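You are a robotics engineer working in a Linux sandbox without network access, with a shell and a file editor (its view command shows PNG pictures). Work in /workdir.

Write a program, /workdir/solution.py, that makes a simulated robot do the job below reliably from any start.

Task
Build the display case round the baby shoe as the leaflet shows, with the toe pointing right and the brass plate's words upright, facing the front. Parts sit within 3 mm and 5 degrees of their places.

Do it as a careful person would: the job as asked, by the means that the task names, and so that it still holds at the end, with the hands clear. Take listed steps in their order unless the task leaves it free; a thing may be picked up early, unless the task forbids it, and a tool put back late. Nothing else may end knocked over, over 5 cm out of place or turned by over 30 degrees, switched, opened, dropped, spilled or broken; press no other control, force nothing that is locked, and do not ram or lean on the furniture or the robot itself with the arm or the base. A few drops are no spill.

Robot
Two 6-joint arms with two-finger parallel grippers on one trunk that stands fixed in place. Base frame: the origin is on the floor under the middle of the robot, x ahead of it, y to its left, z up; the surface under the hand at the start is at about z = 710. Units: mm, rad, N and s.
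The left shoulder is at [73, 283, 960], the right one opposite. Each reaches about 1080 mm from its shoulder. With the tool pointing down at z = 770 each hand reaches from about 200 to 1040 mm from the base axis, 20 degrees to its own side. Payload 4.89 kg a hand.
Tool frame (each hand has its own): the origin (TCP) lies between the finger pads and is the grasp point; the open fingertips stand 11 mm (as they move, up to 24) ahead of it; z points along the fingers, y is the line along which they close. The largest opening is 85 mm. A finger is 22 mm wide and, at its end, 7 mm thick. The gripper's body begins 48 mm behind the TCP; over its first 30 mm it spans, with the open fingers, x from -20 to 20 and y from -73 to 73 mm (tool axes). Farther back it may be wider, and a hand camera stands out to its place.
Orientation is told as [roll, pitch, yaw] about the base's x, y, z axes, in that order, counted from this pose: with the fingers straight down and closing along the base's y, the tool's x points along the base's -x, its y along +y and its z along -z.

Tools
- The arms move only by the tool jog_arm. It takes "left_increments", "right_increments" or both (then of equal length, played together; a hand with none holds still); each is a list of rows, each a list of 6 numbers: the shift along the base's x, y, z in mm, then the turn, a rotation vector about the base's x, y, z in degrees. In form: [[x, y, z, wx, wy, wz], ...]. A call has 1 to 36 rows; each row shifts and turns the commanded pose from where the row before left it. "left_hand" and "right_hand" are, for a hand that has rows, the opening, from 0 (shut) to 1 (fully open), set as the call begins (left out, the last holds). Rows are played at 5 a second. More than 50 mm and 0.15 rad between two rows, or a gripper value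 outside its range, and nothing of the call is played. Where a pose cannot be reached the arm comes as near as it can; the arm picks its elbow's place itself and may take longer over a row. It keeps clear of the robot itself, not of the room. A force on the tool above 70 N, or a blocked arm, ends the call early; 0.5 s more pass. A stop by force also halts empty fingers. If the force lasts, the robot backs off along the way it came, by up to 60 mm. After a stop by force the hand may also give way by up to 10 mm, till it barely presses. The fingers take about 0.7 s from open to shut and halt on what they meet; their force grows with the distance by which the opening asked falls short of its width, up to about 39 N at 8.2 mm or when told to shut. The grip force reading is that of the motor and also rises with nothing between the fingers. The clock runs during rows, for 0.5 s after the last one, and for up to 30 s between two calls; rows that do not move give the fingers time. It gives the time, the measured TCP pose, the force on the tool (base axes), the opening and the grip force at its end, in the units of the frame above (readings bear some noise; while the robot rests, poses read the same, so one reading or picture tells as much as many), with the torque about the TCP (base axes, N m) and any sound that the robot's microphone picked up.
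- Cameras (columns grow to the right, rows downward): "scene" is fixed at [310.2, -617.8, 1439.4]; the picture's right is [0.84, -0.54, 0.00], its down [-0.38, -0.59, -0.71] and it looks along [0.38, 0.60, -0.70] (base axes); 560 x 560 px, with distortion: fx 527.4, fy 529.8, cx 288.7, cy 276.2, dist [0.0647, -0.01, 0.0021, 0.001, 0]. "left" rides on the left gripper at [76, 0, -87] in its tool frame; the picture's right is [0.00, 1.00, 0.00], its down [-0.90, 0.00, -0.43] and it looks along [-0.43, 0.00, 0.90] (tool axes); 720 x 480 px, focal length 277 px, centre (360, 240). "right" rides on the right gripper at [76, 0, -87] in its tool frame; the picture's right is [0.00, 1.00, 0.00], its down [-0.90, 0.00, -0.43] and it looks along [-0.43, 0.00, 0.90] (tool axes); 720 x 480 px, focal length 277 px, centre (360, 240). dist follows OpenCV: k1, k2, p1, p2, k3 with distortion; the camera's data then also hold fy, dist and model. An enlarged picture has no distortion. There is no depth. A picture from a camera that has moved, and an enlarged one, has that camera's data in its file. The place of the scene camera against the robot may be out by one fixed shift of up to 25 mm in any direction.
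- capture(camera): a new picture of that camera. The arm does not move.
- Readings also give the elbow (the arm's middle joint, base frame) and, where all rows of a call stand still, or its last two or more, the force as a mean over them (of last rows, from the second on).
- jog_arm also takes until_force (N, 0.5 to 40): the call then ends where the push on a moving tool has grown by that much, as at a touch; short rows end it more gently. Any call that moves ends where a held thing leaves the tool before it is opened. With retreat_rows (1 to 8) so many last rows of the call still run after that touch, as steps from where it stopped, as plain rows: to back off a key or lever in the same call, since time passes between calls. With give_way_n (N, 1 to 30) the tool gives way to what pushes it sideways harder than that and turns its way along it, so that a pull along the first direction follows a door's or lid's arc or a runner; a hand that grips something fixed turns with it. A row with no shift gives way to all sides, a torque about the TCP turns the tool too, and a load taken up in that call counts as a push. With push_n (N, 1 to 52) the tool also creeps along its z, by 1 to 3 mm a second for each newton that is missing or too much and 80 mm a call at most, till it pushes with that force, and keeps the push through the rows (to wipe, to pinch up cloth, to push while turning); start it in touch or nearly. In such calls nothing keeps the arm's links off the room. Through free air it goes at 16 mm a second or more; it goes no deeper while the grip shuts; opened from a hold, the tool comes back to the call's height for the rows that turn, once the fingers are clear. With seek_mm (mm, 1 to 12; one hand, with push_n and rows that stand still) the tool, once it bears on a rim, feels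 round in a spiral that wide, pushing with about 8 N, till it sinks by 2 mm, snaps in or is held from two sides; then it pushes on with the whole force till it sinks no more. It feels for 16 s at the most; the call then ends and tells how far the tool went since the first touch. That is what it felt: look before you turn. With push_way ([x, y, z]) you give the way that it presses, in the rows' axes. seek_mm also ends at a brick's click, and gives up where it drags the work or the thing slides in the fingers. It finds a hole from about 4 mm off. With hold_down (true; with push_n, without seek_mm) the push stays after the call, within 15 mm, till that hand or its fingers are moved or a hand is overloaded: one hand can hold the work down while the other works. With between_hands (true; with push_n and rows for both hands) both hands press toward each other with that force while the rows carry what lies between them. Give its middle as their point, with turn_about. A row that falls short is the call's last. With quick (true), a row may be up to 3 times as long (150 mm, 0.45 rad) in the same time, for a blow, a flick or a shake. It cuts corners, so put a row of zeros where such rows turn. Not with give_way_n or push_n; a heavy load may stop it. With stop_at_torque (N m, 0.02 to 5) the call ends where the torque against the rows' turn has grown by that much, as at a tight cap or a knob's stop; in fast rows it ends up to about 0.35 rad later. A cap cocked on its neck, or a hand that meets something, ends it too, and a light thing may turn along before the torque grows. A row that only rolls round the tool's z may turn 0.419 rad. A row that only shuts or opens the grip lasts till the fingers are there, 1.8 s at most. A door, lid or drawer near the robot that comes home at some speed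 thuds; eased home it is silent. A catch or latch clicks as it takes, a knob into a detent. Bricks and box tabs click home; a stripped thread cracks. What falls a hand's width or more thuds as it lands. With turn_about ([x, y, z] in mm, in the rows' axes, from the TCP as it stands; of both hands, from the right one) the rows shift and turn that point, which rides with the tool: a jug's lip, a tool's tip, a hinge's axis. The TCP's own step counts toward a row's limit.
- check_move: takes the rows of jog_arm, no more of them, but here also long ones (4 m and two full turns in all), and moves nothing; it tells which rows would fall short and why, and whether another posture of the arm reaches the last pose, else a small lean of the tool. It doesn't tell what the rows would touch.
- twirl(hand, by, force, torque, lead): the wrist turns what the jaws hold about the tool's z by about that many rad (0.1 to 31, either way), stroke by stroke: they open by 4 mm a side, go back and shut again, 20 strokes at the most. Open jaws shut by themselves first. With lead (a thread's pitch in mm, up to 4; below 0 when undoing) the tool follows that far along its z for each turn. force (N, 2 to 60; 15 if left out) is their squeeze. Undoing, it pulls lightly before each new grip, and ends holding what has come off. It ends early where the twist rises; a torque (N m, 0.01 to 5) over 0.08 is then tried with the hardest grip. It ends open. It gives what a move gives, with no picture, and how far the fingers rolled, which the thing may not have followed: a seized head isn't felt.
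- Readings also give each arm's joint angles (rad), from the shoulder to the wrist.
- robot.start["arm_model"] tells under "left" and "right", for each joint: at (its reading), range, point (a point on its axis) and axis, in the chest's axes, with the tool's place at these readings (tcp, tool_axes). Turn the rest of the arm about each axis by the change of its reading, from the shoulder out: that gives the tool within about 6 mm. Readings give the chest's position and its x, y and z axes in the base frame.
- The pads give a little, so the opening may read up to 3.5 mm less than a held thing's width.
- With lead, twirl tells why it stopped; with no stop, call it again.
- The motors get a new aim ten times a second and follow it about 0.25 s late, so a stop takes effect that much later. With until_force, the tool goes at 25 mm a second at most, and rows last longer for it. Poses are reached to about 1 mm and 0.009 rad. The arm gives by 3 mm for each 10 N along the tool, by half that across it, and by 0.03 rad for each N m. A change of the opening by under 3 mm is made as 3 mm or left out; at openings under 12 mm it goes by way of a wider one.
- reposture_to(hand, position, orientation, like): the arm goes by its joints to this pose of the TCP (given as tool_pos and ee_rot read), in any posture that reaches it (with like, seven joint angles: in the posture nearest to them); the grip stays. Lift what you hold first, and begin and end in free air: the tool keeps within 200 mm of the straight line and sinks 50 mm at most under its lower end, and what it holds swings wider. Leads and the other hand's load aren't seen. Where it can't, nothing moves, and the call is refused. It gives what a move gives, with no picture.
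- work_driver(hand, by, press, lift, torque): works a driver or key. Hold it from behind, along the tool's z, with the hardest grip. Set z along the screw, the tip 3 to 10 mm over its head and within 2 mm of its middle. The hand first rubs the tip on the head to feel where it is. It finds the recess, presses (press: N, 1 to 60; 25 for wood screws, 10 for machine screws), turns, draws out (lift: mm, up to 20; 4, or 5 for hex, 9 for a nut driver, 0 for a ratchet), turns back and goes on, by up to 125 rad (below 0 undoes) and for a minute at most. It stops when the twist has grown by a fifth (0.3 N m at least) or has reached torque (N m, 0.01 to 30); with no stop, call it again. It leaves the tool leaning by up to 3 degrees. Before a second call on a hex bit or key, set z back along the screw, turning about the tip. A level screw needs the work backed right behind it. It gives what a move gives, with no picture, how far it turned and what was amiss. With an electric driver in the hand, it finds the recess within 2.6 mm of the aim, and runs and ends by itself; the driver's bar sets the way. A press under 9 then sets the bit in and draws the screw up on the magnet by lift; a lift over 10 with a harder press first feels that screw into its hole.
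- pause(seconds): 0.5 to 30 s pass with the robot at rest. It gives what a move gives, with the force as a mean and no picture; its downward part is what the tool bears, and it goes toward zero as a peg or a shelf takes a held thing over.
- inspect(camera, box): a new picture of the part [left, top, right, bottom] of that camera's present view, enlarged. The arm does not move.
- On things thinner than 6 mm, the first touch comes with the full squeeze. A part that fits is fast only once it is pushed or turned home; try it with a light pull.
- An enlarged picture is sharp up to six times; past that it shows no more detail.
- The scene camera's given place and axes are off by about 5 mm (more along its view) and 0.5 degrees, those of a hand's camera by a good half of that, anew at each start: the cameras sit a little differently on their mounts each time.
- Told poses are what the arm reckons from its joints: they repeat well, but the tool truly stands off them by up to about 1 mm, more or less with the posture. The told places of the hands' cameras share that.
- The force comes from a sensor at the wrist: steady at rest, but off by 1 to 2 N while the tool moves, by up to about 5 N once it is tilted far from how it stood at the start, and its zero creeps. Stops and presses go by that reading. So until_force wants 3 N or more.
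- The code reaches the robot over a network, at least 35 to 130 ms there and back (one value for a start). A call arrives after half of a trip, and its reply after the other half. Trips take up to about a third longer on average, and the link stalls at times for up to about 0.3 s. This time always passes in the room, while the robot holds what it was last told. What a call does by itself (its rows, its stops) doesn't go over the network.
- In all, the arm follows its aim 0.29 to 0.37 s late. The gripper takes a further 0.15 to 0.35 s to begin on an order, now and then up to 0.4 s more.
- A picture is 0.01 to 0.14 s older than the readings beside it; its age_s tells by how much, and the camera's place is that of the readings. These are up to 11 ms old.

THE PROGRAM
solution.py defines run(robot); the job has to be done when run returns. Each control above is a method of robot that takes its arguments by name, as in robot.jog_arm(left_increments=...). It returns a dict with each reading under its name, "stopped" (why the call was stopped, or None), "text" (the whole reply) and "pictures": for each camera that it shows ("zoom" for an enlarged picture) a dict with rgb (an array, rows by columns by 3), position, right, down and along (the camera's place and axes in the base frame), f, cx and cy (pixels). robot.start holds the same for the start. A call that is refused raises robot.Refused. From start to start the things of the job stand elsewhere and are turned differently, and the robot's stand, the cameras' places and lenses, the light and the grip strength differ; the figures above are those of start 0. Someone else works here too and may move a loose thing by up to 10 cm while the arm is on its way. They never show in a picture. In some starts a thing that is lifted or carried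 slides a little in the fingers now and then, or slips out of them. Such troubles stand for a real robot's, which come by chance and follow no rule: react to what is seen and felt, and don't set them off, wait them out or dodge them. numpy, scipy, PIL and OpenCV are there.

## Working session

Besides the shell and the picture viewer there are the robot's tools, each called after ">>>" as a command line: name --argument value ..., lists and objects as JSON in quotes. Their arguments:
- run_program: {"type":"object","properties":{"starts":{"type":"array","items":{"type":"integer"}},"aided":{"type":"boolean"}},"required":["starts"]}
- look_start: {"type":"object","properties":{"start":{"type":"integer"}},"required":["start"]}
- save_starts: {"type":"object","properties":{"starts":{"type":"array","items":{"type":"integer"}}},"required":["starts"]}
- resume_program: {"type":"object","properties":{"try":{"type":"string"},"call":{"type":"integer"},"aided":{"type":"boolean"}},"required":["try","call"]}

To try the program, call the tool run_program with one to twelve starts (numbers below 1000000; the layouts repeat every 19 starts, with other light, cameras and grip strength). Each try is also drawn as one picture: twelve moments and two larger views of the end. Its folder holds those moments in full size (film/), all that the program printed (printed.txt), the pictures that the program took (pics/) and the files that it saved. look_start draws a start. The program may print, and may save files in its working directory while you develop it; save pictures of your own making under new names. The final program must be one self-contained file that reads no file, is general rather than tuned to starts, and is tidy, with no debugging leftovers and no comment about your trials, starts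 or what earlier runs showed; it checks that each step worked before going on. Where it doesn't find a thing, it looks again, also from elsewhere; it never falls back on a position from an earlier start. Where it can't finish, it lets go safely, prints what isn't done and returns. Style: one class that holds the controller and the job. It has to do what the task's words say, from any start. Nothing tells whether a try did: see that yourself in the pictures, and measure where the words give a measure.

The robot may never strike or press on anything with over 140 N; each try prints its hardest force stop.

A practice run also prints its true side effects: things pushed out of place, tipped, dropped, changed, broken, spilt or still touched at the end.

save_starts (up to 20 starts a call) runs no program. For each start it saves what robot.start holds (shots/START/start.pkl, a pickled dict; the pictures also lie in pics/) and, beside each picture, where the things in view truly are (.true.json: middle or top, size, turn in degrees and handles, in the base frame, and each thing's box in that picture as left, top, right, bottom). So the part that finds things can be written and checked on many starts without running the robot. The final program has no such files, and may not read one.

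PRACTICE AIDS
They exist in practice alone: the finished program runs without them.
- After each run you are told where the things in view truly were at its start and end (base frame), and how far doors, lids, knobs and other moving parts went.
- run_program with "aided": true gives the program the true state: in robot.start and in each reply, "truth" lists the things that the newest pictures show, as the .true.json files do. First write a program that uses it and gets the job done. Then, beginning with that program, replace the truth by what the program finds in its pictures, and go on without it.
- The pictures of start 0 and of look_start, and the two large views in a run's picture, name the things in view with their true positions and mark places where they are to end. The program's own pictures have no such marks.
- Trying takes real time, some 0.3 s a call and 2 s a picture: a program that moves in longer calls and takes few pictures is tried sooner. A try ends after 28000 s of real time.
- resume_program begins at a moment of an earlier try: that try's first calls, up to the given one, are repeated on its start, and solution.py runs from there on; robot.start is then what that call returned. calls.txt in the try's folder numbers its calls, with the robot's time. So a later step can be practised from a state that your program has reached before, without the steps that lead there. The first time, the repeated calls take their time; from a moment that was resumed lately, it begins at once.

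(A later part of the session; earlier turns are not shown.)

View /workdir/dev/a.png

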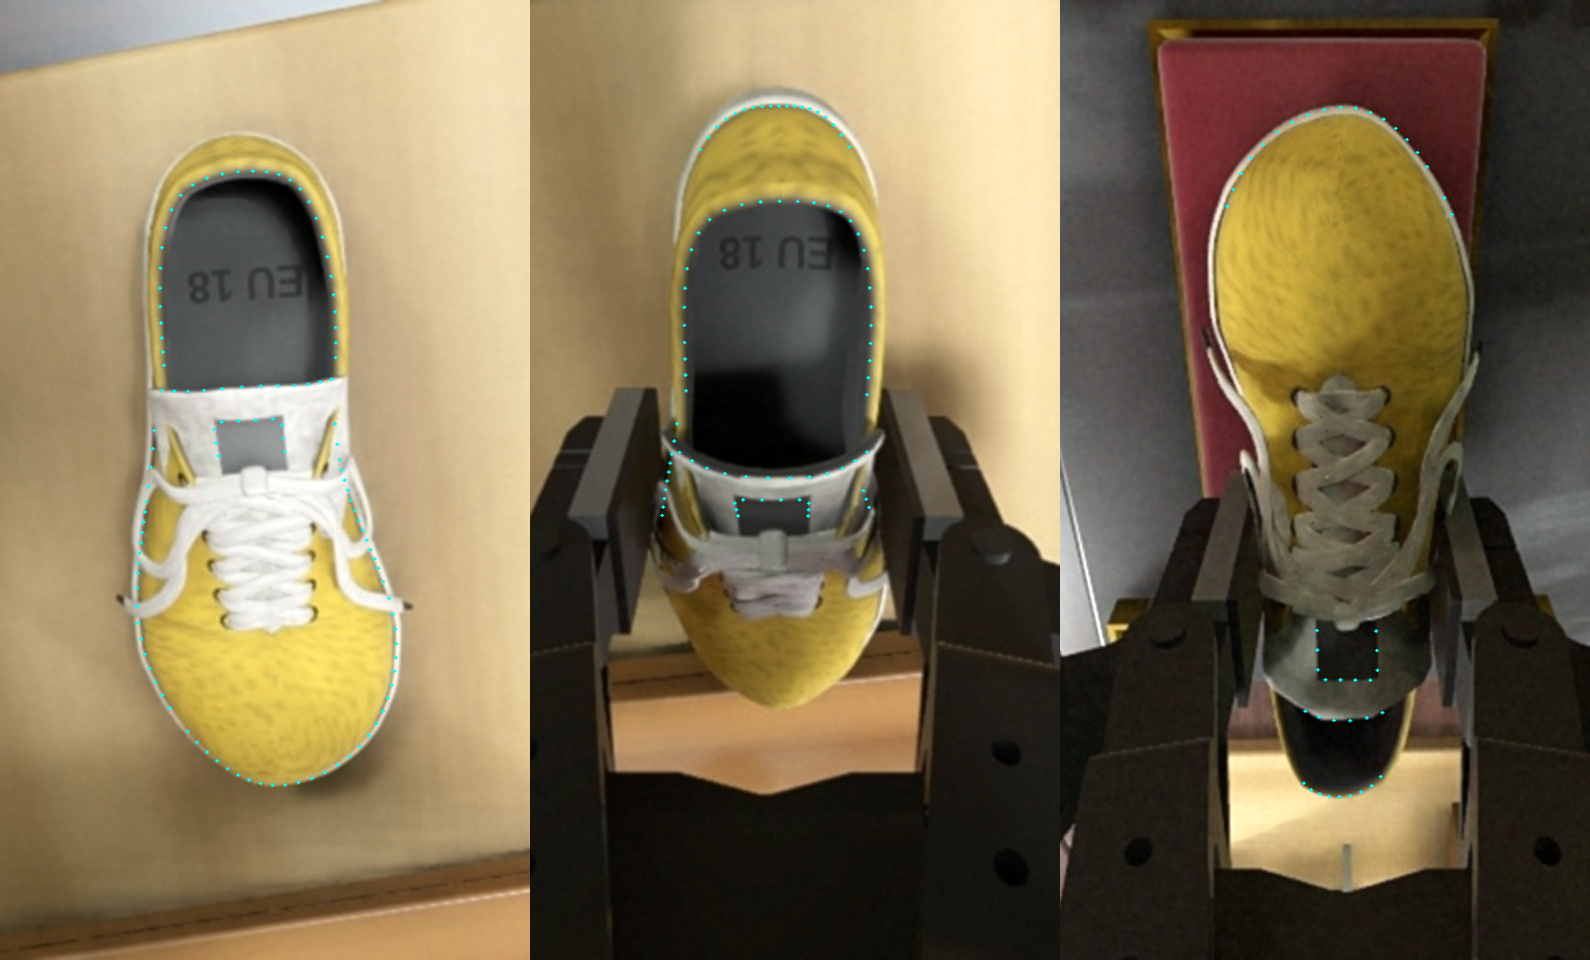

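```bash
cd /workdir && ls && ls src dev runs && wc -l src/*.py && cat src/00_head.py src/10_geometry.py src/20_shapes.py
```

```text
__pycache__
dev
pics
runs
shots
solution.py
src
start0
dev:
X_left0.pkl
_x.py
a.png
b.png
c.png
collect.py
core.py
d.png
d2.py
d3.py
d4.py
d5.py
d6.py
d7.py
d_plinth.py
final.py
kin.py
leaf4.png
lib.py
log.py
m_left_0.png
m_left_1.png
m_right_0.png
m_right_1.png
m_scene_0.png
m_scene_1.png
mk.sh
mont.py
ov.py
rs.sh
shoe1.py
shoe2.py
t_plan.py
t_search.py
tr.py
util.py

runs:
002_start0
003_start0
005_start0
006_start0
007_start0
008_start1
008_start3
008_start6
008_start8
009_start12
009_start3
009_start6
009_start8
010_start0
011_start4

src:
00_head.py
10_geometry.py
20_shapes.py
25_kit.py
30_vision.py
40_base.py
50_find.py
60_build.py
   27 src/00_head.py
  114 src/10_geometry.py
  144 src/20_shapes.py
   63 src/25_kit.py
  195 src/30_vision.py
  131 src/40_base.py
  120 src/50_find.py
  241 src/60_build.py
 1035 total
"""Builds the display case round the baby shoe."""
from collections import namedtuple
from functools import cache
from itertools import product
from types import SimpleNamespace

import cv2
import numpy as np
from numpy.linalg import inv, norm
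from scipy.interpolate import CubicSpline
from scipy.ndimage import gaussian_filter1d, uniform_filter1d
from scipy.optimize import least_squares
from scipy.spatial.transform import Rotation

SIDE = {"left": 1, "right": -1}
FULL_OPENING = 85.0
ARM_STRETCH, WRIST_OFFSET, WRIST_LINK, WRIST_TO_TCP = 808.0, 127.0, 100.0, 242.0
TABLE_HEIGHT, SAFE_HEIGHT = 710.0, 890.0
ATTEMPTS = 6

Shape = namedtuple("Shape", "points ways faces solids spots")
Kind = namedtuple("Kind", "shape outline pressed bounds turns width entry grips")
View = namedtuple("View", "image pose f centre screens")
Fit = namedtuple("Fit", "pose support count")
Plan = namedtuple("Plan", "hand grip spin")


# ---------------------------------------------------------------- geometry

def frame(pos=(0, 0, 0), yaw=0.0, pitch=0.0, roll=0.0):
    """A 4x4 pose; the angles are degrees about the fixed x, y and z axes."""
    pose = np.eye(4)
    pose[:3, :3] = Rotation.from_euler("xyz", [roll, pitch, yaw], degrees=True).as_matrix()
    pose[:3, 3] = pos
    return pose


def nudge(delta):
    """The pose of a shift (mm) and a rotation vector (rad)."""
    pose = np.eye(4)
    pose[:3, :3] = Rotation.from_rotvec(delta[3:]).as_matrix()
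    pose[:3, 3] = delta[:3]
    return pose


def delta_of(pose):
    return np.r_[pose[:3, 3], Rotation.from_matrix(pose[:3, :3]).as_rotvec()]


def apply(pose, points):
    return np.asarray(points, float) @ pose[:3, :3].T + pose[:3, 3]


def shifted(pose, shift):
    return frame(shift) @ pose


def raised(pose, height):
    """The pose, lifted to the height if it is below it."""
    return shifted(pose, [0, 0, max(0.0, height - pose[2, 3])])


def between(start, end, pace):
    """Poses from one pose to another, at most the pace (mm) and 7.5 degrees apart."""
    a, b = (np.r_[p[:3, 3], Rotation.from_matrix(p[:3, :3]).as_euler("xyz", degrees=True)[::-1]] for p in (start, end))
    count = int(np.ceil(max(1, norm((b - a)[:3]) / pace, np.abs(b - a)[3:].sum() / 7.5)))
    return [frame(values[:3], *values[3:]) for values in np.linspace(a, b, count + 1)[1:]]


def yaw_of(pose):
    return np.degrees(np.arctan2(pose[1, 0], pose[0, 0]))


def tilt_of(pose):
    return np.degrees(np.arccos(np.clip(pose[2, 2], -1, 1)))


def wrap(angle, period=360.0):
    return (angle + period / 2) % period - period / 2


def path_edges(corners, z, closed=True):
    """The edges along a list of (x, y) corners at one height."""
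    points = [(x, y, z) for x, y in corners]
    return list(zip(points, points[1:] + points[:1] if closed else points[1:]))


def smooth_path(knots, steps, ends="natural"):
    return CubicSpline(np.arange(len(knots)), knots, bc_type=ends)(np.arange((len(knots) - 1) * steps + 1) / steps)


def rectangle(hx, hy, x=0.0, y=0.0):
    return [(x - hx, y - hy), (x + hx, y - hy), (x + hx, y + hy), (x - hx, y + hy)]


def uprights(corners, z0, z1):
    return [((x, y, z0), (x, y, z1)) for x, y in corners]


def solid(hx, hy, z0, z1, x=0.0, y=0.0):
    return (x - hx, y - hy, z0), (x + hx, y + hy, z1)


def corners_of(pose, solids, margin=0.0):
    """The corners of one box round all the boxes."""
    return apply(pose, list(product(*zip(solids[:, 0].min(0) - margin, solids[:, 1].max(0) + margin))))


def gap(first, second):
    """The room between two sets of boxes, each given as (pose, boxes); negative where they overlap."""
    a, b = first[0][:3, :3].T, second[0][:3, :3].T
    axes = np.vstack([a, b, np.cross(a[:, None], b).reshape(9, 3)])
    axes = axes[norm(axes, axis=1) > 0.05]
    axes = (axes / norm(axes, axis=1, keepdims=True)).T
    middles = [apply(pose, boxes.mean(1)) @ axes for pose, boxes in (first, second)]
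    halves = [(boxes[:, 1] - boxes[:, 0]) / 2 @ np.abs(pose[:3, :3].T @ axes) for pose, boxes in (first, second)]
    return (np.abs(middles[0][:, None] - middles[1]) - halves[0][:, None] - halves[1]).max(2).min()


def block_edges(hx, hy, z0, z1, x=0.0, y=0.0):
    corners = rectangle(hx, hy, x, y)
    return path_edges(corners, z0) + path_edges(corners, z1) + uprights(corners, z0, z1)


def spots(colour, xs, ys, zs):
    """A grid of points that show a colour."""
    return [(*point, *colour) for point in product(xs, ys, zs)]


def make_shape(edges, solids, spacing, fine=None, paint=()):
    """Sample points along the edges (short ones more finely), with the boxes that can hide them."""
    points, ways = [], []
    for a, b in np.array(edges, float):
        length = norm(b - a)
        count = max(1, round(length / (fine if fine and length < 8 else spacing)))
        points += [a + (b - a) * (k + 0.5) / count for k in range(count)]
        ways += [(b - a) / length] * count
    return Shape(np.array(points), np.array(ways), np.zeros((len(points), 3)),
                 np.array(solids, float).reshape(-1, 2, 3), np.array(paint, float).reshape(-1, 5))


# ---------------------------------------------------------------- the kit
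# A part's frame has its origin in the middle of its underside, x from front to back and z up.
# The plinth's origin is the middle of the case, on top of the stone. Lengths are in mm.

BOARD_HEIGHT, PLINTH_HEIGHT, PAD_HEIGHT, POST_HEIGHT = 8.0, 24.0, 18.0, 100.0
SOCKET_X, SOCKET_Y, SLOT_X, PLINTH_FRONT = 50.0, 88.0, -78.0, -88.0
RACKS = ((25, 60, 30), (25, -60, 30), (75, 20, 53), (125, 20, 53))

# Colours as log(red / green) and log(green / blue).
STONE, BRASS, PLY, OAK, WALNUT = (0.01, 0.02), (0.25, 0.95), (0.11, 0.31), (0.29, 0.45), (0.3, 0.48)
FELT, CANVAS, LACE, GLASS, BLUE = (0.7, -0.06), (0.14, 0.84), (0.06, 0.12), (-0.1, 0.03), (-0.3, -0.22)


def plinth_shape():
    """The brass fittings: four sockets, the frame for the pad and the slot for the plate."""
    outer, mouth, inner, gap = 12.45, 10.53, 9.35, 2.8
    edges, solids = [], [solid(80, 112, -PLINTH_HEIGHT, 0, -8)]
    for sx, sy in rectangle(1, 1):
        def placed(corners):
            return [(sx * (SOCKET_X + x), sy * (SOCKET_Y + y)) for x, y in corners]
        for r, z in ((outer, 0), (outer, 9.9), (mouth, 9.9), (inner, 8.6), (inner, 0)):
            edges += path_edges(placed([(-r, gap), (-r, r), (r, r), (r, -r), (gap, -r)]), z, False)
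            edges += path_edges(placed([(-r, -gap), (-r, -r), (-gap, -r)]), z, False)
        for r, top in ((mouth, 9.9), (inner, 8.6)):
            for wall in (((r, -outer), (outer, outer)), ((-outer, r), (outer, outer)),
                         ((-outer, gap), (-r, outer)), ((-outer, -outer), (-r, -gap)),
                         ((gap, -outer), (outer, -r)), ((-outer, -outer), (-gap, -r))):
                ends = np.array(placed(wall))
                solids.append(((*ends.min(0), 0), (*ends.max(0), top)))
    for x, hx, hy, top in ((0, 32.78, 70.78, 4.9), (SLOT_X, 5.05, 38.75, 8.9)):
        for inset, z in ((0, 0), (0, top), (1.63, top), (3.12, top - 1.6), (3.12, 0)):
            edges += path_edges(rectangle(hx - inset, hy - inset, x), z)
        for wall, z in ((1.63, top), (3.12, top - 1.6)):
            for side in (-1, 1):
                solids += [solid(wall / 2, hy, 0, z, x + side * (hx - wall / 2)),
                           solid(hx, wall / 2, 0, z, x, side * (hy - wall / 2))]
    paint = spots(STONE, (-75, -50, -20, 0, 20, 50), (-55, 55), [0]) + spots(STONE, (-75, -20, 20), (-95, 95), [0])
    return make_shape(edges, solids, 3.0, paint=paint)


def stone_shape():
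    """The plinth as it shows from afar."""
    fittings = plinth_shape()
    edges = path_edges(rectangle(80, 112, -8), -1) + path_edges(rectangle(32, 70), 4)
    edges += path_edges(rectangle(5, 38, SLOT_X), 8)
    for x, y in rectangle(SOCKET_X, SOCKET_Y):
        edges += path_edges(rectangle(12, 12, x, y), 8)
    return make_shape(edges, fittings.solids[:1], 10.0, paint=fittings.spots)


def board_shape():
    """The board with the racks in which the panes wait."""
    edges = path_edges(rectangle(150, 120), 0)
    for x, y, half in RACKS:
        edges += path_edges(rectangle(8, half, x, y), 16)
    paint = spots(PLY, (-140, -70, -10), (-105, -60, 0, 60, 105), [0]) + spots(PLY, (50, 100), (-100, 0, 110), [0])
    return make_shape(edges, [solid(150, 120, -BOARD_HEIGHT, 0)], 10.0, paint=paint)


def post_shape():
    """A square post with a groove in each side; the grooves flare out at the top."""
    core, groove, mouth, crown, half, shoulder = 5.03, 1.83, 3.03, 8.03, 9.0, POST_HEIGHT - 2
    edges, solids = [], [solid(core, core, 0, POST_HEIGHT)]
    for sx, sy in rectangle(1, 1):
        rib = [(sx * x, sy * y) for x, y in
               ((core, groove), (half, groove), (half, half), (groove, half), (groove, core))]
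        top = [(sx * x, sy * y) for x, y in
               ((core, 0), (core, mouth), (crown, mouth), (crown, crown), (mouth, crown), (mouth, core), (0, core))]
        edges += path_edges(top, POST_HEIGHT, False) + path_edges(rib, shoulder, False) + path_edges(rib, 0, False)
        edges += uprights(rib[1:4], 0, shoulder)
        for low, high, z in ((groove, half, shoulder), (mouth, crown, POST_HEIGHT)):
            solids.append(solid((high - low) / 2, (high - low) / 2, 0, z, sx * (high + low) / 2, sy * (high + low) / 2))
    paint = spots(WALNUT, (-9.1, 9.1), (-5.5, 5.5), (20, 50, 80)) + spots(WALNUT, (-5.5, 5.5), (-9.1, 9.1), (20, 50, 80))
    return make_shape(edges, solids, 4.0, 1.5, paint + spots(WALNUT, (-3, 3), (-3, 3), [POST_HEIGHT]))


def shoe_shape(squash=1.0):
    """The sole, the rim of the opening and the tongue with its label; the toe points along -y.
    The sole shows only on the side that faces the eye. A grip squashes the shoe across its width."""
    welt = smooth_path([(0.3, -59.5), (16.3, -53.3), (24.5, -38.4), (23.5, -20.6), (15.7, 1.9), (15.1, 23.8),
                        (15.7, 43.7), (8.6, 55.6), (0.8, 57.5), (-7.9, 56.2), (-16, 45.5), (-17.8, 23.6),
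                        (-20.5, 3.8), (-25.3, -19), (-22.7, -37.8), (-13, -52.6), (0.3, -59.5)], 6, "periodic")
    welt = np.c_[welt, 11.9 + 3 * np.maximum(0, (-welt[:, 1] - 15) / 45) ** 2]
    outward = np.cross(np.gradient(welt, axis=0), [0, 0, 1])
    sole = welt + 1.3 * outward / norm(outward, axis=1, keepdims=True) - [0, 0, 10.2]
    rim = smooth_path([(13.7, 23.9, 34.9), (13.7, 35.8, 33.8), (9.6, 49.2, 39.5), (0.8, 52.8, 42.4),
                       (-10.2, 49.4, 39.8), (-14.2, 35.7, 33.7), (-14.4, 24.5, 34.8)], 5)
    tongue = smooth_path([(13.4, 22.9, 43.4), (7.6, 22.6, 47.7), (-0.2, 23.1, 49.6), (-9, 22.7, 47.8),
                          (-15.3, 22.8, 43.4)], 3)
    label = [(4.6, 10.7, 41.9), (4.2, 17.7, 46.7), (-6.6, 17.7, 46.7), (-6.2, 10.7, 41.9)]
    paint = spots(CANVAS, (-12, 0, 12), (-48, -38, -28), [23]) + spots(LACE, [0], (-15, -10), [32])
    paint += spots(LACE, (-8, 0, 8), (4, 21), [43]) + spots(STONE, (-6, 6), (32, 44), [38])
    solids = [solid(13, 51, 0, 17), solid(20, 15, 0, 19, 0, -28), solid(13, 32, 0, 28, -1, 18), solid(12, 9, 0, 39, -1, 12)]
    edges = [edge for path in (welt, sole, rim, tongue, label) for edge in zip(path, path[1:])]
    shape = make_shape(edges, solids, 2.5, paint=paint)
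    _, y, z = shape.points.T
    slope = np.where(z < 8, -0.2, np.interp(y, [-35, -15, 20], [0.8, 0.3, 0.0]))
    faces = (np.cross(shape.ways, [0, 0, 1]) + slope[:, None] * [0, 0, 1]) * (z < 20)[:, None]
    return shape._replace(points=shape.points * [squash, 1, 1], faces=faces)


def pad_shape():
    edges = path_edges(rectangle(28.6, 66.6), 0.4) + path_edges(rectangle(28.6, 66.6), PAD_HEIGHT - 0.4)
    paint = spots(FELT, (-22, 0, 22), np.linspace(-60, 60, 5), (0, PAD_HEIGHT))
    return make_shape(edges + uprights(rectangle(28.6, 66.6), 1, PAD_HEIGHT - 1),
                      [solid(28.6, 66.6, 0.4, PAD_HEIGHT - 0.4)], 3.0, paint=paint)


def sheet_shape(half, height, colour):
    """A sheet, 3 mm thick. Glass hides nothing and shows its colour at the edges alone."""
    edges = block_edges(1.5, half, 0, height)
    paint = spots(colour, [0], np.linspace(-0.9, 0.9, 7) * half, [height])
    if colour == GLASS:
        return make_shape(edges, [], 3.0, 0.75, paint)
    paint += spots(colour, (-1.6, 1.6), np.linspace(-0.9, 0.9, 5) * half, (0.6 * height, 0.9 * height))
    return make_shape(edges, [solid(1.5, half, 0, height)], 3.0, 0.75, paint)


def lid_shape():
    """The lid has a 5 mm skirt and a round knob."""
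    ring = np.array([(np.cos(a), np.sin(a)) for a in np.arange(16) * np.pi / 8])
    edges = path_edges(rectangle(65.4, 104), 13.3) + path_edges(10 * ring, 41.3) + path_edges(12 * ring, 39)
    paint = spots(OAK, (-55, -30, 30, 55), np.linspace(-92, 92, 5), [13.4])
    return make_shape(edges, [solid(65.4, 104, 0, 13.3), solid(8.4, 8.4, 13.3, 41.3)], 4.0, paint=paint)


def fingertip_lead(opening):
    """How far the fingertips stand ahead of the grasp point."""
    return np.sqrt(57.5 ** 2 - (opening / 2 - 5.7) ** 2) - 33.0


def hand_solids(opening):
    """Boxes round the gripper and its camera. The hand's frame has z toward the wrist and
    y along the jaws' travel; the camera is on its -x side."""
    half, tip = opening / 2, -fingertip_lead(opening)
    solids = [solid(20, 38, 60, 90), solid(38, 38, 85, 240), solid(12, 18, 85, 135, 47), solid(20, 18, 90, 128, -86)]
    for depth, inner, outer, z0, z1 in ((11, half, half + 8, tip, tip + 20),
                                        (11.5, half, half + 14, tip + 20, tip + 40),
                                        (13.5, half, half + 31, tip + 40, tip + 62),
                                        (11, half + 15, max(68, half + 31), tip + 55, 95),
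                                        (19.5, half, half + 14, tip + 42, 48),
                                        (19.5, min(half, 7), half + 14, 48, 85)):
        solids += [solid(depth, (outer - inner) / 2, z0, z1, 0, side * (outer + inner) / 2) for side in (-1, 1)]
    return np.array(solids, float)
```

```bash
cd /workdir && cat src/25_kit.py src/30_vision.py
```

```text
def grips(points, yaws, pitches):
    """Poses of the hand, best first, that bring the middle of the fingertips' pads to one of the points."""
    return [(rank, frame(point, yaw, pitch) @ frame((0, 0, 12)))
            for rank, (pitch, point) in enumerate(product(pitches, points)) for yaw in yaws]


def kind(shape, bounds, turns=(0,), width=0.0, entry=0.0, holds=(), outline=None, pressed=None):
    """A sort of thing: its edges, the room it takes, the turns that leave it looking the same,
    its width between the jaws, the height over its seat at which it enters, and its grips."""
    return Kind(shape, outline or shape, pressed or [shape], np.array(bounds, float), turns, width, entry, holds)


def thing(name, sort, place=None, home=None):
    """One thing, with its place on the plinth and the place on the board where it comes packed."""
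    return SimpleNamespace(name=name, kind=sort, place=place, home=home, pose=None, fitted=False)


def pane_kind(half, colour, offsets):
    return kind(sheet_shape(half, 99, colour), [solid(1.5, half, 0, 99)], (0, 180), 3, POST_HEIGHT,
                grips([(0, y, 86) for y in offsets], [-90], (-25, -35, -12)))


def make_plinth():
    fittings = [solid(12.5, 12.5, 0, 10, x, y) for x, y in rectangle(SOCKET_X, SOCKET_Y)]
    fittings += [solid(32.8, 70.8, 0, 5), solid(5, 38.8, 0, 9, SLOT_X), solid(80, 112, -PLINTH_HEIGHT, 0, -8)]
    return thing("plinth", kind(plinth_shape(), fittings, outline=stone_shape()))


def make_board():
    rails = [solid(3, half, 0, 16, x + side, y) for x, y, half in RACKS for side in (-5.1, 5.1)]
    return thing("pane board", kind(board_shape(), rails + [solid(150, 120, -BOARD_HEIGHT, 0)]))


def make_parts():
    """The parts in the leaflet's order."""
    pad = kind(pad_shape(), [solid(29, 67, 0, PAD_HEIGHT)], (0, 180), 58, 5,
               grips([(0, y, 15) for y in (0, -12, 12, -24, 24, -36, 36)], [-90], [0]))
    plate = kind(sheet_shape(35, 32, BRASS), [solid(1.5, 35, 0, 32)], (0,), 3, 9, grips([(0, 0, 30.5)], (-90, 90), [0]))
    shoe = kind(shoe_shape(), [solid(26.5, 30, 0, 30, 0, -30), solid(20, 30, 0, 50, -1, 30)], (0,), 39, 0,
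                grips([(-2, y, 17) for y in (0, 12)], (-90, 90), (0, -15)),
                pressed=[shoe_shape(squash) for squash in (0.83, 0.86, 0.89, 0.93)])
    post = kind(post_shape(), [solid(9, 9, 0, POST_HEIGHT)], (0, 90, 180, 270), 18, 10,
                grips([(0, 0, 86)], [0], (-25, -35, -12, -45)))
    lid = kind(lid_shape(), [solid(65.5, 104, 0, 13.5), solid(12, 12, 13.5, 41.5)], (0, 180), 24, 5,
               grips([(0, 0, 33)], (0, 90), (-20, -30, -8)))
    long_pane, back_panel = (pane_kind(82.5, colour, (30, 10)) for colour in (GLASS, BLUE))
    short_pane = pane_kind(44.5, GLASS, (5,))
    return [thing("felt pad", pad, frame(), frame((-110, -35, 0))),
            thing("brass plate", plate, frame((SLOT_X, 0, 0))),
            thing("baby shoe", shoe, frame((0, 0, PAD_HEIGHT))),
            thing("back right post", post, frame((SOCKET_X, -SOCKET_Y, 0)), frame((-40, -90, 0))),
            thing("back left post", post, frame((SOCKET_X, SOCKET_Y, 0)), frame((-40, -30, 0))),
            thing("front right post", post, frame((-SOCKET_X, -SOCKET_Y, 0)), frame((-40, 30, 0))),
            thing("front left post", post, frame((-SOCKET_X, SOCKET_Y, 0)), frame((-40, 90, 0))),
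            thing("long pane", long_pane, frame((-SOCKET_X, 0, 0)), frame((75, 20, 0))),
            thing("back panel", back_panel, frame((SOCKET_X, 0, 0)), frame((125, 20, 0))),
            thing("right pane", short_pane, frame((0, -SOCKET_Y, 0), 90), frame((25, -60, 0))),
            thing("left pane", short_pane, frame((0, SOCKET_Y, 0), 90), frame((25, 60, 0))),
            thing("lid", lid, frame((0, 0, POST_HEIGHT - 5)))]


# ---------------------------------------------------------------- vision

def project(view, points):
    """Pixel indices and depths of points given in the view's frame of reference."""
    local = apply(inv(view.pose), points)
    depth = np.maximum(local[..., 2], 1e-3)
    return view.centre + view.f * local[..., :2] / depth[..., None], depth


def lookup(image, pixels):
    flat = pixels.reshape(pixels.shape[0], -1, 2).astype(np.float32)
    values = cv2.remap(image, flat, None, cv2.INTER_LINEAR, borderMode=cv2.BORDER_REPLICATE)
    return values.reshape(pixels.shape[:-1] + image.shape[2:])


def hidden(eye, points, pose, solids, margin):
    """Which points lie behind the boxes (grown by the margin) as seen from the eye."""
    if not len(solids):
        return np.zeros(len(points), bool)
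    eye = apply(inv(pose), eye)
    rays = apply(inv(pose), points) - eye
    rays = np.where(np.abs(rays) < 1e-9, 1e-9, rays)[:, None]
    a, b = (solids[:, 0] - margin - eye) / rays, (solids[:, 1] + margin - eye) / rays
    enter, leave = np.minimum(a, b).max(2), np.maximum(a, b).min(2)
    return ((enter < leave) & (enter < 1) & (leave > 0)).any(1)


def exposed(eye, shape, pose, points=None):
    """Which of the shape's edge points (or other points of it) the shape itself leaves in sight."""
    if points is not None:
        return ~hidden(eye, apply(pose, points), pose, shape.solids, -0.04)
    facing = ((apply(inv(pose), eye) - shape.points) * shape.faces).sum(1) >= 0
    return facing & exposed(eye, shape, pose, shape.points)


def visible(view, shape, pose, others=(), points=None):
    """Which of the shape's edge points (or other points of it) the view shows."""
    eye = view.pose[:3, 3]
    seen = exposed(eye, shape, pose, points)
    points = apply(pose, shape.points if points is None else points)
    pixels, depth = project(view, points)
    seen &= (depth > 15) & ((pixels > 6) & (pixels < np.array(view.image.shape[1::-1]) - 7)).all(1)
    for other_pose, solids in [*view.screens, *others]:
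        seen[seen] = ~hidden(eye, points[seen], other_pose, solids, 0.4)
    return seen


def changed(pose, pivot, delta):
    """The pose after a small change in the axes of a pivot that rides with it."""
    return pose @ pivot @ nudge(delta) @ inv(pivot)


def edge_profiles(view, shape, pose, pivot, seen, reach):
    """Edge strength across each visible edge point, in half pixels out to the reach,
    and how far each point moves across its edge for a small change of the pose about the pivot."""
    local, ways = shape.points[seen], shape.ways[seen]
    pixels, _ = project(view, apply(pose, local))
    along = project(view, apply(pose, local + 0.5 * ways))[0] - pixels
    along /= np.maximum(norm(along, axis=1, keepdims=True), 1e-9)
    across = along[:, ::-1] * [-1, 1]
    steps = np.array([0.1, 0.1, 0.1, 1e-3, 1e-3, 1e-3])
    slopes = np.stack([((project(view, apply(changed(pose, pivot, d), local))[0] - pixels) * across).sum(1)
                       for d in np.diag(steps)], 1) / steps
    offsets = np.arange(-2 * reach - 2, 2 * reach + 3) / 2
    line = pixels[:, None] + offsets[:, None] * across[:, None]
    colours = np.mean([lookup(view.image, line + k * along[:, None]) for k in (-3, -1.5, 0, 1.5, 3)], 0)
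    light = uniform_filter1d(colours.mean(2), 17, axis=1)[:, 2:-2] + 25
    return norm(colours[:, 4:] - colours[:, :-4], axis=2) / light, slopes


def sweep(views, shape, pose, pivot, spans, others=()):
    """The pose on a grid of small changes, spans = {axis: (half range, step)}, with the most edge."""
    axes = list(spans)
    ticks = [np.arange(-round(half / step), round(half / step) + 1) * step for half, step in spans.values()]
    trials = np.zeros((np.prod([len(t) for t in ticks]), 6))
    trials[:, axes] = np.stack(np.meshgrid(*ticks, indexing="ij"), -1).reshape(len(trials), -1)
    score = np.zeros(len(trials))
    for view in views:
        seen = visible(view, shape, pose, others)
        if seen.sum() < 8:
            continue
        seen[np.flatnonzero(seen)[np.random.default_rng(0).permutation(seen.sum())[300:]]] = False
        _, slopes = edge_profiles(view, shape, pose, pivot, seen, 1)
        reach = int(min((np.abs(slopes[:, axes]) @ [half for half, _ in spans.values()]).max(), 400)) + 2
        strength, _ = edge_profiles(view, shape, pose, pivot, seen, reach)
        coarse = np.median(norm(slopes[:, axes] * [step for _, step in spans.values()], axis=1))
        strength = gaussian_filter1d(strength / (strength + 0.12), max(0.5, 0.6 * coarse), axis=1)
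        rows = np.arange(len(strength))
        for k in range(0, len(trials), 4000):
            cells = np.rint(2 * (trials[k:k + 4000] @ slopes.T + reach)).astype(int)
            score[k:k + 4000] += strength[rows, np.clip(cells, 0, 4 * reach)].sum(1)
    return changed(pose, pivot, trials[np.argmax(score)])


def refine(views, shape, pose, pivot, sigmas, others=(), prior=None, gates=(4, 3, 2, 1.5, 1.2, 1.2)):
    """Pull the shape's edges onto the pictures' edges. The sigmas (mm and rad, in the pivot's axes)
    tell how far the pose may stray from the prior. Gives the pose and the share of edges found."""
    prior = pose if prior is None else prior
    stiffness = np.diag(1 / np.maximum(sigmas, 1e-6) ** 2)
    support, count = 0.0, 0
    for gate in gates:
        normal, pull = stiffness.copy(), -stiffness @ delta_of(inv(prior @ pivot) @ pose @ pivot)
        hits, count = 0, 0
        for view in views:
            seen = visible(view, shape, pose, others)
            if not seen.any():
                continue
            reach = int(2 * gate) + 2
            strength, slopes = edge_profiles(view, shape, pose, pivot, seen, reach)
            left, mid, right = strength[:, :-2], strength[:, 1:-1], strength[:, 2:]
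            bend = np.minimum(left - 2 * mid + right, -1e-9)
            offsets = (np.arange(1, 4 * reach) + np.clip(0.5 * (left - right) / bend, -0.5, 0.5)) / 2 - reach
            merit = ((mid >= left) & (mid > right)) * mid ** 2 / (mid ** 2 + 0.08 ** 2)
            merit = merit * np.exp(-0.5 * (offsets / gate) ** 2)
            best = np.arange(len(merit)), merit.argmax(1)
            weight, miss = merit[best] ** 2, offsets[best]
            normal += slopes.T * weight @ slopes
            pull += slopes.T * weight @ miss
            hits += (merit[best] > 0.25).sum()
            count += len(miss)
        pose = changed(pose, pivot, np.linalg.solve(normal, pull))
        support = hits / max(count, 1)
    return Fit(pose, support, count)


def colour_match(colours, colour):
    logs = np.log(colours + 8)
    return np.exp(-0.5 * (((logs[..., :2] - logs[..., 1:] - colour) / (0.1 + 0.15 * norm(colour, axis=-1, keepdims=True))) ** 2).sum(-1))


def paint_match(view, shape, pose, others=()):
    """How well the view shows the shape's colours, from 0 to 1."""
    shown = shape.spots[visible(view, shape, pose, others, shape.spots[:, :3])]
    if not len(shown):
        return 0.5
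    return colour_match(lookup(view.image, project(view, apply(pose, shown[:, :3]))[0]), shown[:, 3:]).mean()


def search(view, shape, centre, reach, postures, count=5, step=2.0):
    """The likeliest poses of a shape within reach of the centre. Each posture gives a turn and a height;
    the picture is redrawn as seen from above at each height and the shape's edges and colours slid over it."""
    cells = int(reach / step)
    rim = int(norm(shape.points, axis=1).max() / step) + 2
    ticks = np.arange(-cells - rim, cells + rim + 1) * step
    xs, ys = np.meshgrid(centre[0] + ticks, centre[1] + ticks, indexing="ij")
    eye = view.pose[:3, 3]
    image = cv2.GaussianBlur(view.image, (0, 0), 0.3 * step * view.f / norm(eye - [*centre[:2], TABLE_HEIGHT]))
    outline = np.ones(image.shape[:2], np.float32)
    outline[[0, -1]] = outline[:, [0, -1]] = 0
    for pose, solids in view.screens:
        for box in solids:
            corners = project(view, apply(pose, list(product(*box.T))))[0]
            cv2.fillConvexPoly(outline, cv2.convexHull(np.clip(corners, -5000, 5000).astype(np.int32)), 0)

    @cache
    def layer(height):
        pixels = project(view, np.dstack([xs, ys, np.full_like(xs, height)]))[0]
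        colours = lookup(image, pixels)
        dx, dy = np.gradient(np.log(colours + 25), axis=(0, 1))
        return colours, lookup(outline, pixels), (dx * dx).sum(2), (dx * dy).sum(2), (dy * dy).sum(2)

    @cache
    def feature(height, kind):
        colours, clear, xx, xy, yy = layer(height)
        if isinstance(kind, tuple):
            return (colour_match(colours, np.array(kind)) * clear).astype(np.float32)
        heading = np.arctan2(ys - eye[1], xs - eye[0]) if kind == "upright" else kind * np.pi / 12
        nx, ny = -np.sin(heading), np.cos(heading)
        across = np.maximum(nx * nx * xx + 2 * nx * ny * xy + ny * ny * yy, 0)
        edge = np.sqrt(across) * (across / (xx + yy + 1e-9)) ** 2
        edge = cv2.dilate((clear * edge / (edge + 0.06)).astype(np.float32), np.ones((2, 2)))
        return edge - 0.5 * cv2.blur(edge, (11, 11))

    best, chosen = np.full((2 * cells + 1,) * 2, -1, np.float32), np.zeros((2 * cells + 1,) * 2, int)
    for index, posture in enumerate(postures):
        pose = shifted(posture, [*centre[:2], 0])
        seen = np.flatnonzero(exposed(eye, shape, pose))
        seen = seen[::len(seen) // 150 + 1]
        ways = shape.ways[seen] @ posture[:3, :3].T
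        kinds = ["upright" if abs(z) > 0.8 else round(np.arctan2(y, x) * 12 / np.pi) % 12 for x, y, z in ways]
        shown = shape.spots[exposed(eye, shape, pose, shape.spots[:, :3])]
        score = np.zeros_like(best)
        for points, keys, weight in ((shape.points[seen], kinds, 1.0), (shown[:, :3], map(tuple, shown[:, 3:]), 0.5)):
            for (x, y, z), key in zip(apply(posture, points), keys):
                row, column = rim + round(x / step), rim + round(y / step)
                window = feature(4 * round(z / 4), key)[row:row + len(best), column:column + len(best)]
                cv2.scaleAdd(window, weight / len(points), score, score)
        chosen[score > best] = index
        best = np.maximum(best, score)
    poses = []
    for _ in range(count):
        row, column = np.unravel_index(best.argmax(), best.shape)
        poses.append(shifted(postures[chosen[row, column]], [xs[row + rim, 0], ys[0, column + rim], 0]))
        best[max(row - 4, 0):row + 5, max(column - 4, 0):column + 5] = -1
    return poses
```

```bash
cd /workdir && cat src/40_base.py src/50_find.py
```

```text
# ---------------------------------------------------------------- the job

class CaseBuilder:
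    """Drives both arms and builds the case. A step that goes wrong raises RuntimeError and is tried anew."""

    def __init__(self, robot):
        self.robot = robot
        self.reading = robot.start
        self.aim = {hand: self.read_pose(hand) for hand in SIDE}
        self.mounts = {hand: [] for hand in SIDE}
        self.lens_offset = {hand: np.eye(4) for hand in SIDE}
        self.lens = {hand: robot.start["pictures"][hand] for hand in SIDE}
        for hand in SIDE:
            self.note_camera(hand, self.lens[hand])
        self.plinth, self.board, self.parts = make_plinth(), make_board(), make_parts()
        self.held = None

    # ------------------------------------------------------------ moving

    def read_pose(self, hand):
        roll, pitch, yaw = np.degrees(self.reading[f"{hand}_ee_rot"])
        return frame(self.reading[f"{hand}_tool_pos"], yaw, pitch, roll)

    def opening(self, hand):
        return self.reading[f"{hand}_grip_width"]

    def play(self, hand, rows, **options):
        """Plays rows in as many calls as they need; tells whether all of them ran."""
        for k in range(0, len(rows), 36):
            self.reading = self.robot.jog_arm(**{f"{hand}_increments": rows[k:k + 36]}, **options)
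            if self.reading["stopped"]:
                self.aim[hand] = self.read_pose(hand)
                return False
        return True

    def move(self, hand, *goals, pace=40.0, **options):
        """Moves through the goals at the pace (mm a row) and lets the arm settle."""
        rows = []
        for goal in goals:
            for step in between(self.aim[hand], goal, pace):
                turn = Rotation.from_matrix(step[:3, :3] @ self.aim[hand][:3, :3].T).as_rotvec(degrees=True)
                rows.append(np.r_[step[:3, 3] - self.aim[hand][:3, 3], turn].tolist())
                self.aim[hand] = step
        return self.play(hand, rows + [[0.0] * 6] * 2, **options)

    def shift(self, hand, offset, **options):
        return self.move(hand, shifted(self.aim[hand], offset), **options)

    def steer(self, hand, goal, point=(0, 0, 0), **options):
        """Brings a point that rides with the hand to where the goal puts it, going by the readings.
        A turn too small for the arm to make is left out."""
        now = self.read_pose(hand)
        if norm(delta_of(inv(now) @ goal)[3:]) < 0.008:
            return self.shift(hand, apply(goal, point) - apply(now, point), **options)
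        return self.move(hand, goal @ inv(now) @ self.aim[hand], **options)

    def set_jaws(self, hand, opening):
        self.play(hand, [[0.0] * 6] * 4, **{f"{hand}_hand": float(np.clip(opening / FULL_OPENING, 0, 1))})

    def travel(self, hand, goal):
        """Takes an empty hand to a pose at or above the safe height, with the other one out of the way."""
        for other in SIDE:
            if other != hand:
                self.park(other)
        self.cross(hand, raised(goal, SAFE_HEIGHT))

    def cross(self, hand, goal):
        if not self.move(hand, raised(self.aim[hand], SAFE_HEIGHT), goal):
            raise RuntimeError(f"the {hand} arm was stopped on its way")

    def park(self, hand):
        rest = frame((420, SIDE[hand] * 520, 1000))
        if norm(self.aim[hand] - rest) > 1:
            self.cross(hand, rest)

    def stretch(self, hand, pose):
        """The distance from shoulder to wrist that a pose of the hand calls for."""
        shoulder = np.add(self.robot.start["chest position"], self.robot.start["arm_model"][hand]["point"][0])
        wrist = apply(pose, [0, 0, WRIST_TO_TCP]) - shoulder
        heading = np.arctan2(wrist[1], wrist[0]) + SIDE[hand] * np.arcsin(min(1, WRIST_OFFSET / norm(wrist[:2])))
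        sideways = np.array([-np.sin(heading), np.cos(heading), 0])
        link = np.cross(sideways, pose[:3, 2])
        return norm(wrist - WRIST_LINK * link / norm(link) + SIDE[hand] * WRIST_OFFSET * sideways)

    def in_reach(self, hand, pose):
        turn = SIDE[hand] * yaw_of(pose)
        return -130 < turn < 105 and tilt_of(pose) < 60 and self.stretch(hand, pose) <= ARM_STRETCH

    # ------------------------------------------------------------ looking

    def note_camera(self, hand, picture):
        """Gives the camera's told pose, and notes how it sits on the hand."""
        pose = frame(picture["position"])
        pose[:3, :3] = Rotation.from_matrix(np.stack([picture[k] for k in ("right", "down", "along")], 1)).as_matrix()
        if len(self.mounts[hand]) < 12:
            self.mounts[hand].append(inv(self.read_pose(hand)) @ pose)
        return pose

    def mount(self, hand):
        """The camera's true pose in the hand's frame."""
        first = self.mounts[hand][0]
        return first @ nudge(np.mean([delta_of(inv(first) @ m) for m in self.mounts[hand]], 0)) @ self.lens_offset[hand]

    def look(self, hand, points):
        """A picture from the hand's camera, enlarged on the points to at most four pixels a millimetre."""
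        lens = self.lens[hand]
        size = np.array(lens["rgb"].shape[1::-1])
        whole = View(None, self.read_pose(hand) @ self.mount(hand), lens["f"], np.array([lens["cx"], lens["cy"]]), ())
        pixels, depths = project(whole, points)
        low, high = np.clip([pixels.min(0) - 8, pixels.max(0) + 8], 0, size)
        share = np.clip(max(*(high - low) / size, lens["f"] / np.median(depths) / 4), 1 / 6, 1)
        span = np.minimum(np.ceil(share * size / [3, 2]) * [3, 2], size)
        corner = np.clip(np.rint((low + high - span) / 2), 0, size - span)
        picture = self.robot.inspect(camera=hand, box=[int(v) for v in (*corner, *(corner + span))])["pictures"]["zoom"]
        pose = self.note_camera(hand, picture) @ self.lens_offset[hand]
        image = cv2.GaussianBlur(picture["rgb"].astype(np.float32), (0, 0), 0.7)
        screens = [(pose @ inv(self.mount(hand)), np.delete(hand_solids(self.opening(hand)), 3, 0))]
        return View(image, pose, picture["f"], np.array([picture["cx"], picture["cy"]]) - 0.5, screens)

    def vantage(self, hand, point, distance, yaw=0.0, pitch=0.0):
        """A pose in reach that shows the point clear of the fingers, leaning the hand back if need be."""
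        for lean in np.arange(0, 45, 3):
            pose = frame((0, 0, 0), yaw, pitch - lean)
            pose[:3, 3] = point - apply(pose @ self.mount(hand), distance * np.array([0, -0.26, 0.966]))
            pose = raised(pose, SAFE_HEIGHT)
            if self.in_reach(hand, pose):
                return pose
        return None

    # ------------------------------------------------------------ finding things

    def known(self, *apart):
        return [item for item in (self.plinth, self.board, *self.parts)
                if item.pose is not None and not any(item is other for other in apart)]

    def screens(self, item):
        """What may hide the item."""
        return [(other.pose, other.kind.shape.solids) for other in self.known(item, self.board)]

    def settle_plinth(self, pose):
        """Notes the plinth's pose; what is built goes with it."""
        for part in self.parts:
            if part.fitted:
                part.pose = pose @ inv(self.plinth.pose) @ part.pose
        self.plinth.pose = pose

    def match(self, view, item, guess, slack):
        """The pose of a resting thing within the slack (mm) of the guess, or None if the view doesn't show it."""
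        shape, others = item.kind.shape, self.screens(item)
        pivot = inv(guess) @ frame(guess[:3, 3])
        radius = norm(apply(inv(pivot), shape.points)[:, :2], axis=1).max()
        turn = min(0.14, slack / radius)
        spans = {0: (slack, slack / 10), 1: (slack, slack / 10), 2: (slack / 2, slack / 4), 5: (turn, turn / 5)}
        pose = sweep([view], shape, guess, pivot, spans, others)
        fit = refine([view], shape, pose, pivot, np.array([slack, slack, slack / 3, 0.004, 0.004, turn]) / 2, others, guess)
        return fit.pose if self.convincing(view, item, fit, others) else None

    def convincing(self, view, item, fit, others):
        return fit.count >= 25 and fit.support >= 0.62 and paint_match(view, item.kind.shape, fit.pose, others) >= 0.25

    def recognise(self, hand, item, guess, slack=6.0):
        """Looks for a thing at about the guess, from where the hand is, and notes its pose."""
        pose = self.match(self.look(hand, corners_of(guess, item.kind.bounds, slack)), item, guess, slack)
        if pose is None:
            return False
        if item is self.plinth:
            self.settle_plinth(pose)
        item.pose = pose
        return True

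    def postures(self, item):
        """The ways in which a thing may rest."""
        if item is self.plinth or item is self.board:
            height = TABLE_HEIGHT + (PLINTH_HEIGHT if item is self.plinth else BOARD_HEIGHT)
            return [frame((0, 0, height), yaw) for yaw in range(-60, 61, 2)]
        half = 180 / len(item.kind.turns)
        step = np.clip(np.degrees(4 / norm(item.kind.shape.points[:, :2], axis=1).max()), 2, 10)
        return [frame((0, 0, TABLE_HEIGHT + BOARD_HEIGHT), yaw) for yaw in np.arange(-half, half, step)]

    def scan(self, hand, item, centre, reach):
        """Searches round a point from where the hand is, and checks the best finds in enlarged pictures."""
        view = self.look(hand, [(x, y, TABLE_HEIGHT + z) for x, y in rectangle(reach, reach, *centre[:2]) for z in (0, 80)])
        others = [(other.pose, other.kind.bounds) for other in self.known(item, self.board, self.plinth)]
        guesses = [guess for guess in search(view, item.kind.outline, centre, reach, self.postures(item), 12)
                   if all(gap((guess, item.kind.bounds), other) > -2 for other in others)]
        return any(self.recognise(hand, item, guess, 8.0) for guess in guesses[:4])

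    def find(self, item):
        """Searches where the thing was last seen and then the whole table, from several sides."""
        areas = [] if item.pose is None else [(item.pose[:3, 3], 150, yaw) for yaw in (0, 50)]
        areas += [((760, y), 230, yaw) for yaw in (0, 50) for y in (-1, 380, -380)]
        for centre, reach, yaw in areas:
            hand = "left" if centre[1] > 0 else "right"
            pose = self.vantage(hand, [*centre[:2], TABLE_HEIGHT + 20], 300 + 0.7 * reach, -SIDE[hand] * yaw)
            if pose is not None:
                self.travel(hand, pose)
                self.set_jaws(hand, FULL_OPENING)
                if self.scan(hand, item, centre, reach):
                    return
        raise RuntimeError(f"the {item.name} is nowhere to be seen")

    def calibrate(self, hand):
        """Finds how the camera really sits on the hand, from views of the plinth from several sides."""
        for _ in range(3):
            sights = []
            for yaw, pitch in ((0, -25), (0, 0), (45, 0), (90, 0), (80, -25), (40, -25)):
                pose = self.vantage(hand, apply(self.plinth.pose, [-10, 0, 0]), 300, -SIDE[hand] * yaw, pitch)
                if pose is None:
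                    continue
                self.travel(hand, pose)
                view = self.look(hand, apply(self.plinth.pose, self.plinth.kind.shape.points))
                rough = self.match(view, self.plinth, self.plinth.pose, 10.0)
                if rough is not None:
                    fit = refine([view], self.plinth.kind.shape, rough, np.eye(4), np.array([5, 5, 5, 0.02, 0.02, 0.02]))
                    sights.append((view.pose, fit.pose))

            def misses(x):
                return np.concatenate([delta_of(inv(frame(x[6:9], x[9])) @ camera @ nudge(x[:6]) @ inv(camera) @ seen)
                                       * [1, 1, 1, 200, 200, 200] for camera, seen in sights] + [x[:3] / 20])

            if len(sights) >= 4:
                result = least_squares(misses, np.r_[np.zeros(6), self.plinth.pose[:3, 3], yaw_of(self.plinth.pose)])
                if np.abs(result.fun).max() < 1.5:
                    self.lens_offset[hand] = self.lens_offset[hand] @ nudge(result.x[:6])
                    self.settle_plinth(frame(result.x[6:9], result.x[9]))
                    return
            self.find(self.plinth)
        raise RuntimeError(f"the {hand} camera could not be calibrated")

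    def survey(self):
        """Finds the plinth, calibrates the cameras on it and finds the parts."""
        plate, shoe, lid = self.parts[1], self.parts[2], self.parts[-1]
        self.find(self.plinth)
        for hand, items in (("right", (lid, shoe)), ("left", (self.board,))):
            self.calibrate(hand)
            centre = apply(self.plinth.pose, [-60, SIDE[hand] * 300, 0])
            self.travel(hand, frame((centre[0] - 130, centre[1] - SIDE[hand] * 30, 1060), 0, -12))
            for item in items:
                if not self.scan(hand, item, centre, 220):
                    self.find(item)
            if hand == "right":
                packed = [(plate, lid.pose @ frame((-195, -70, 0)))]
            else:
                packed = [(part, self.board.pose @ part.home) for part in self.parts if part.home is not None]
            for part, guess in packed:
                part.pose = guess
            for part in [part for part, guess in packed if not self.recognise(hand, part, guess)]:
                self.find(part)
```

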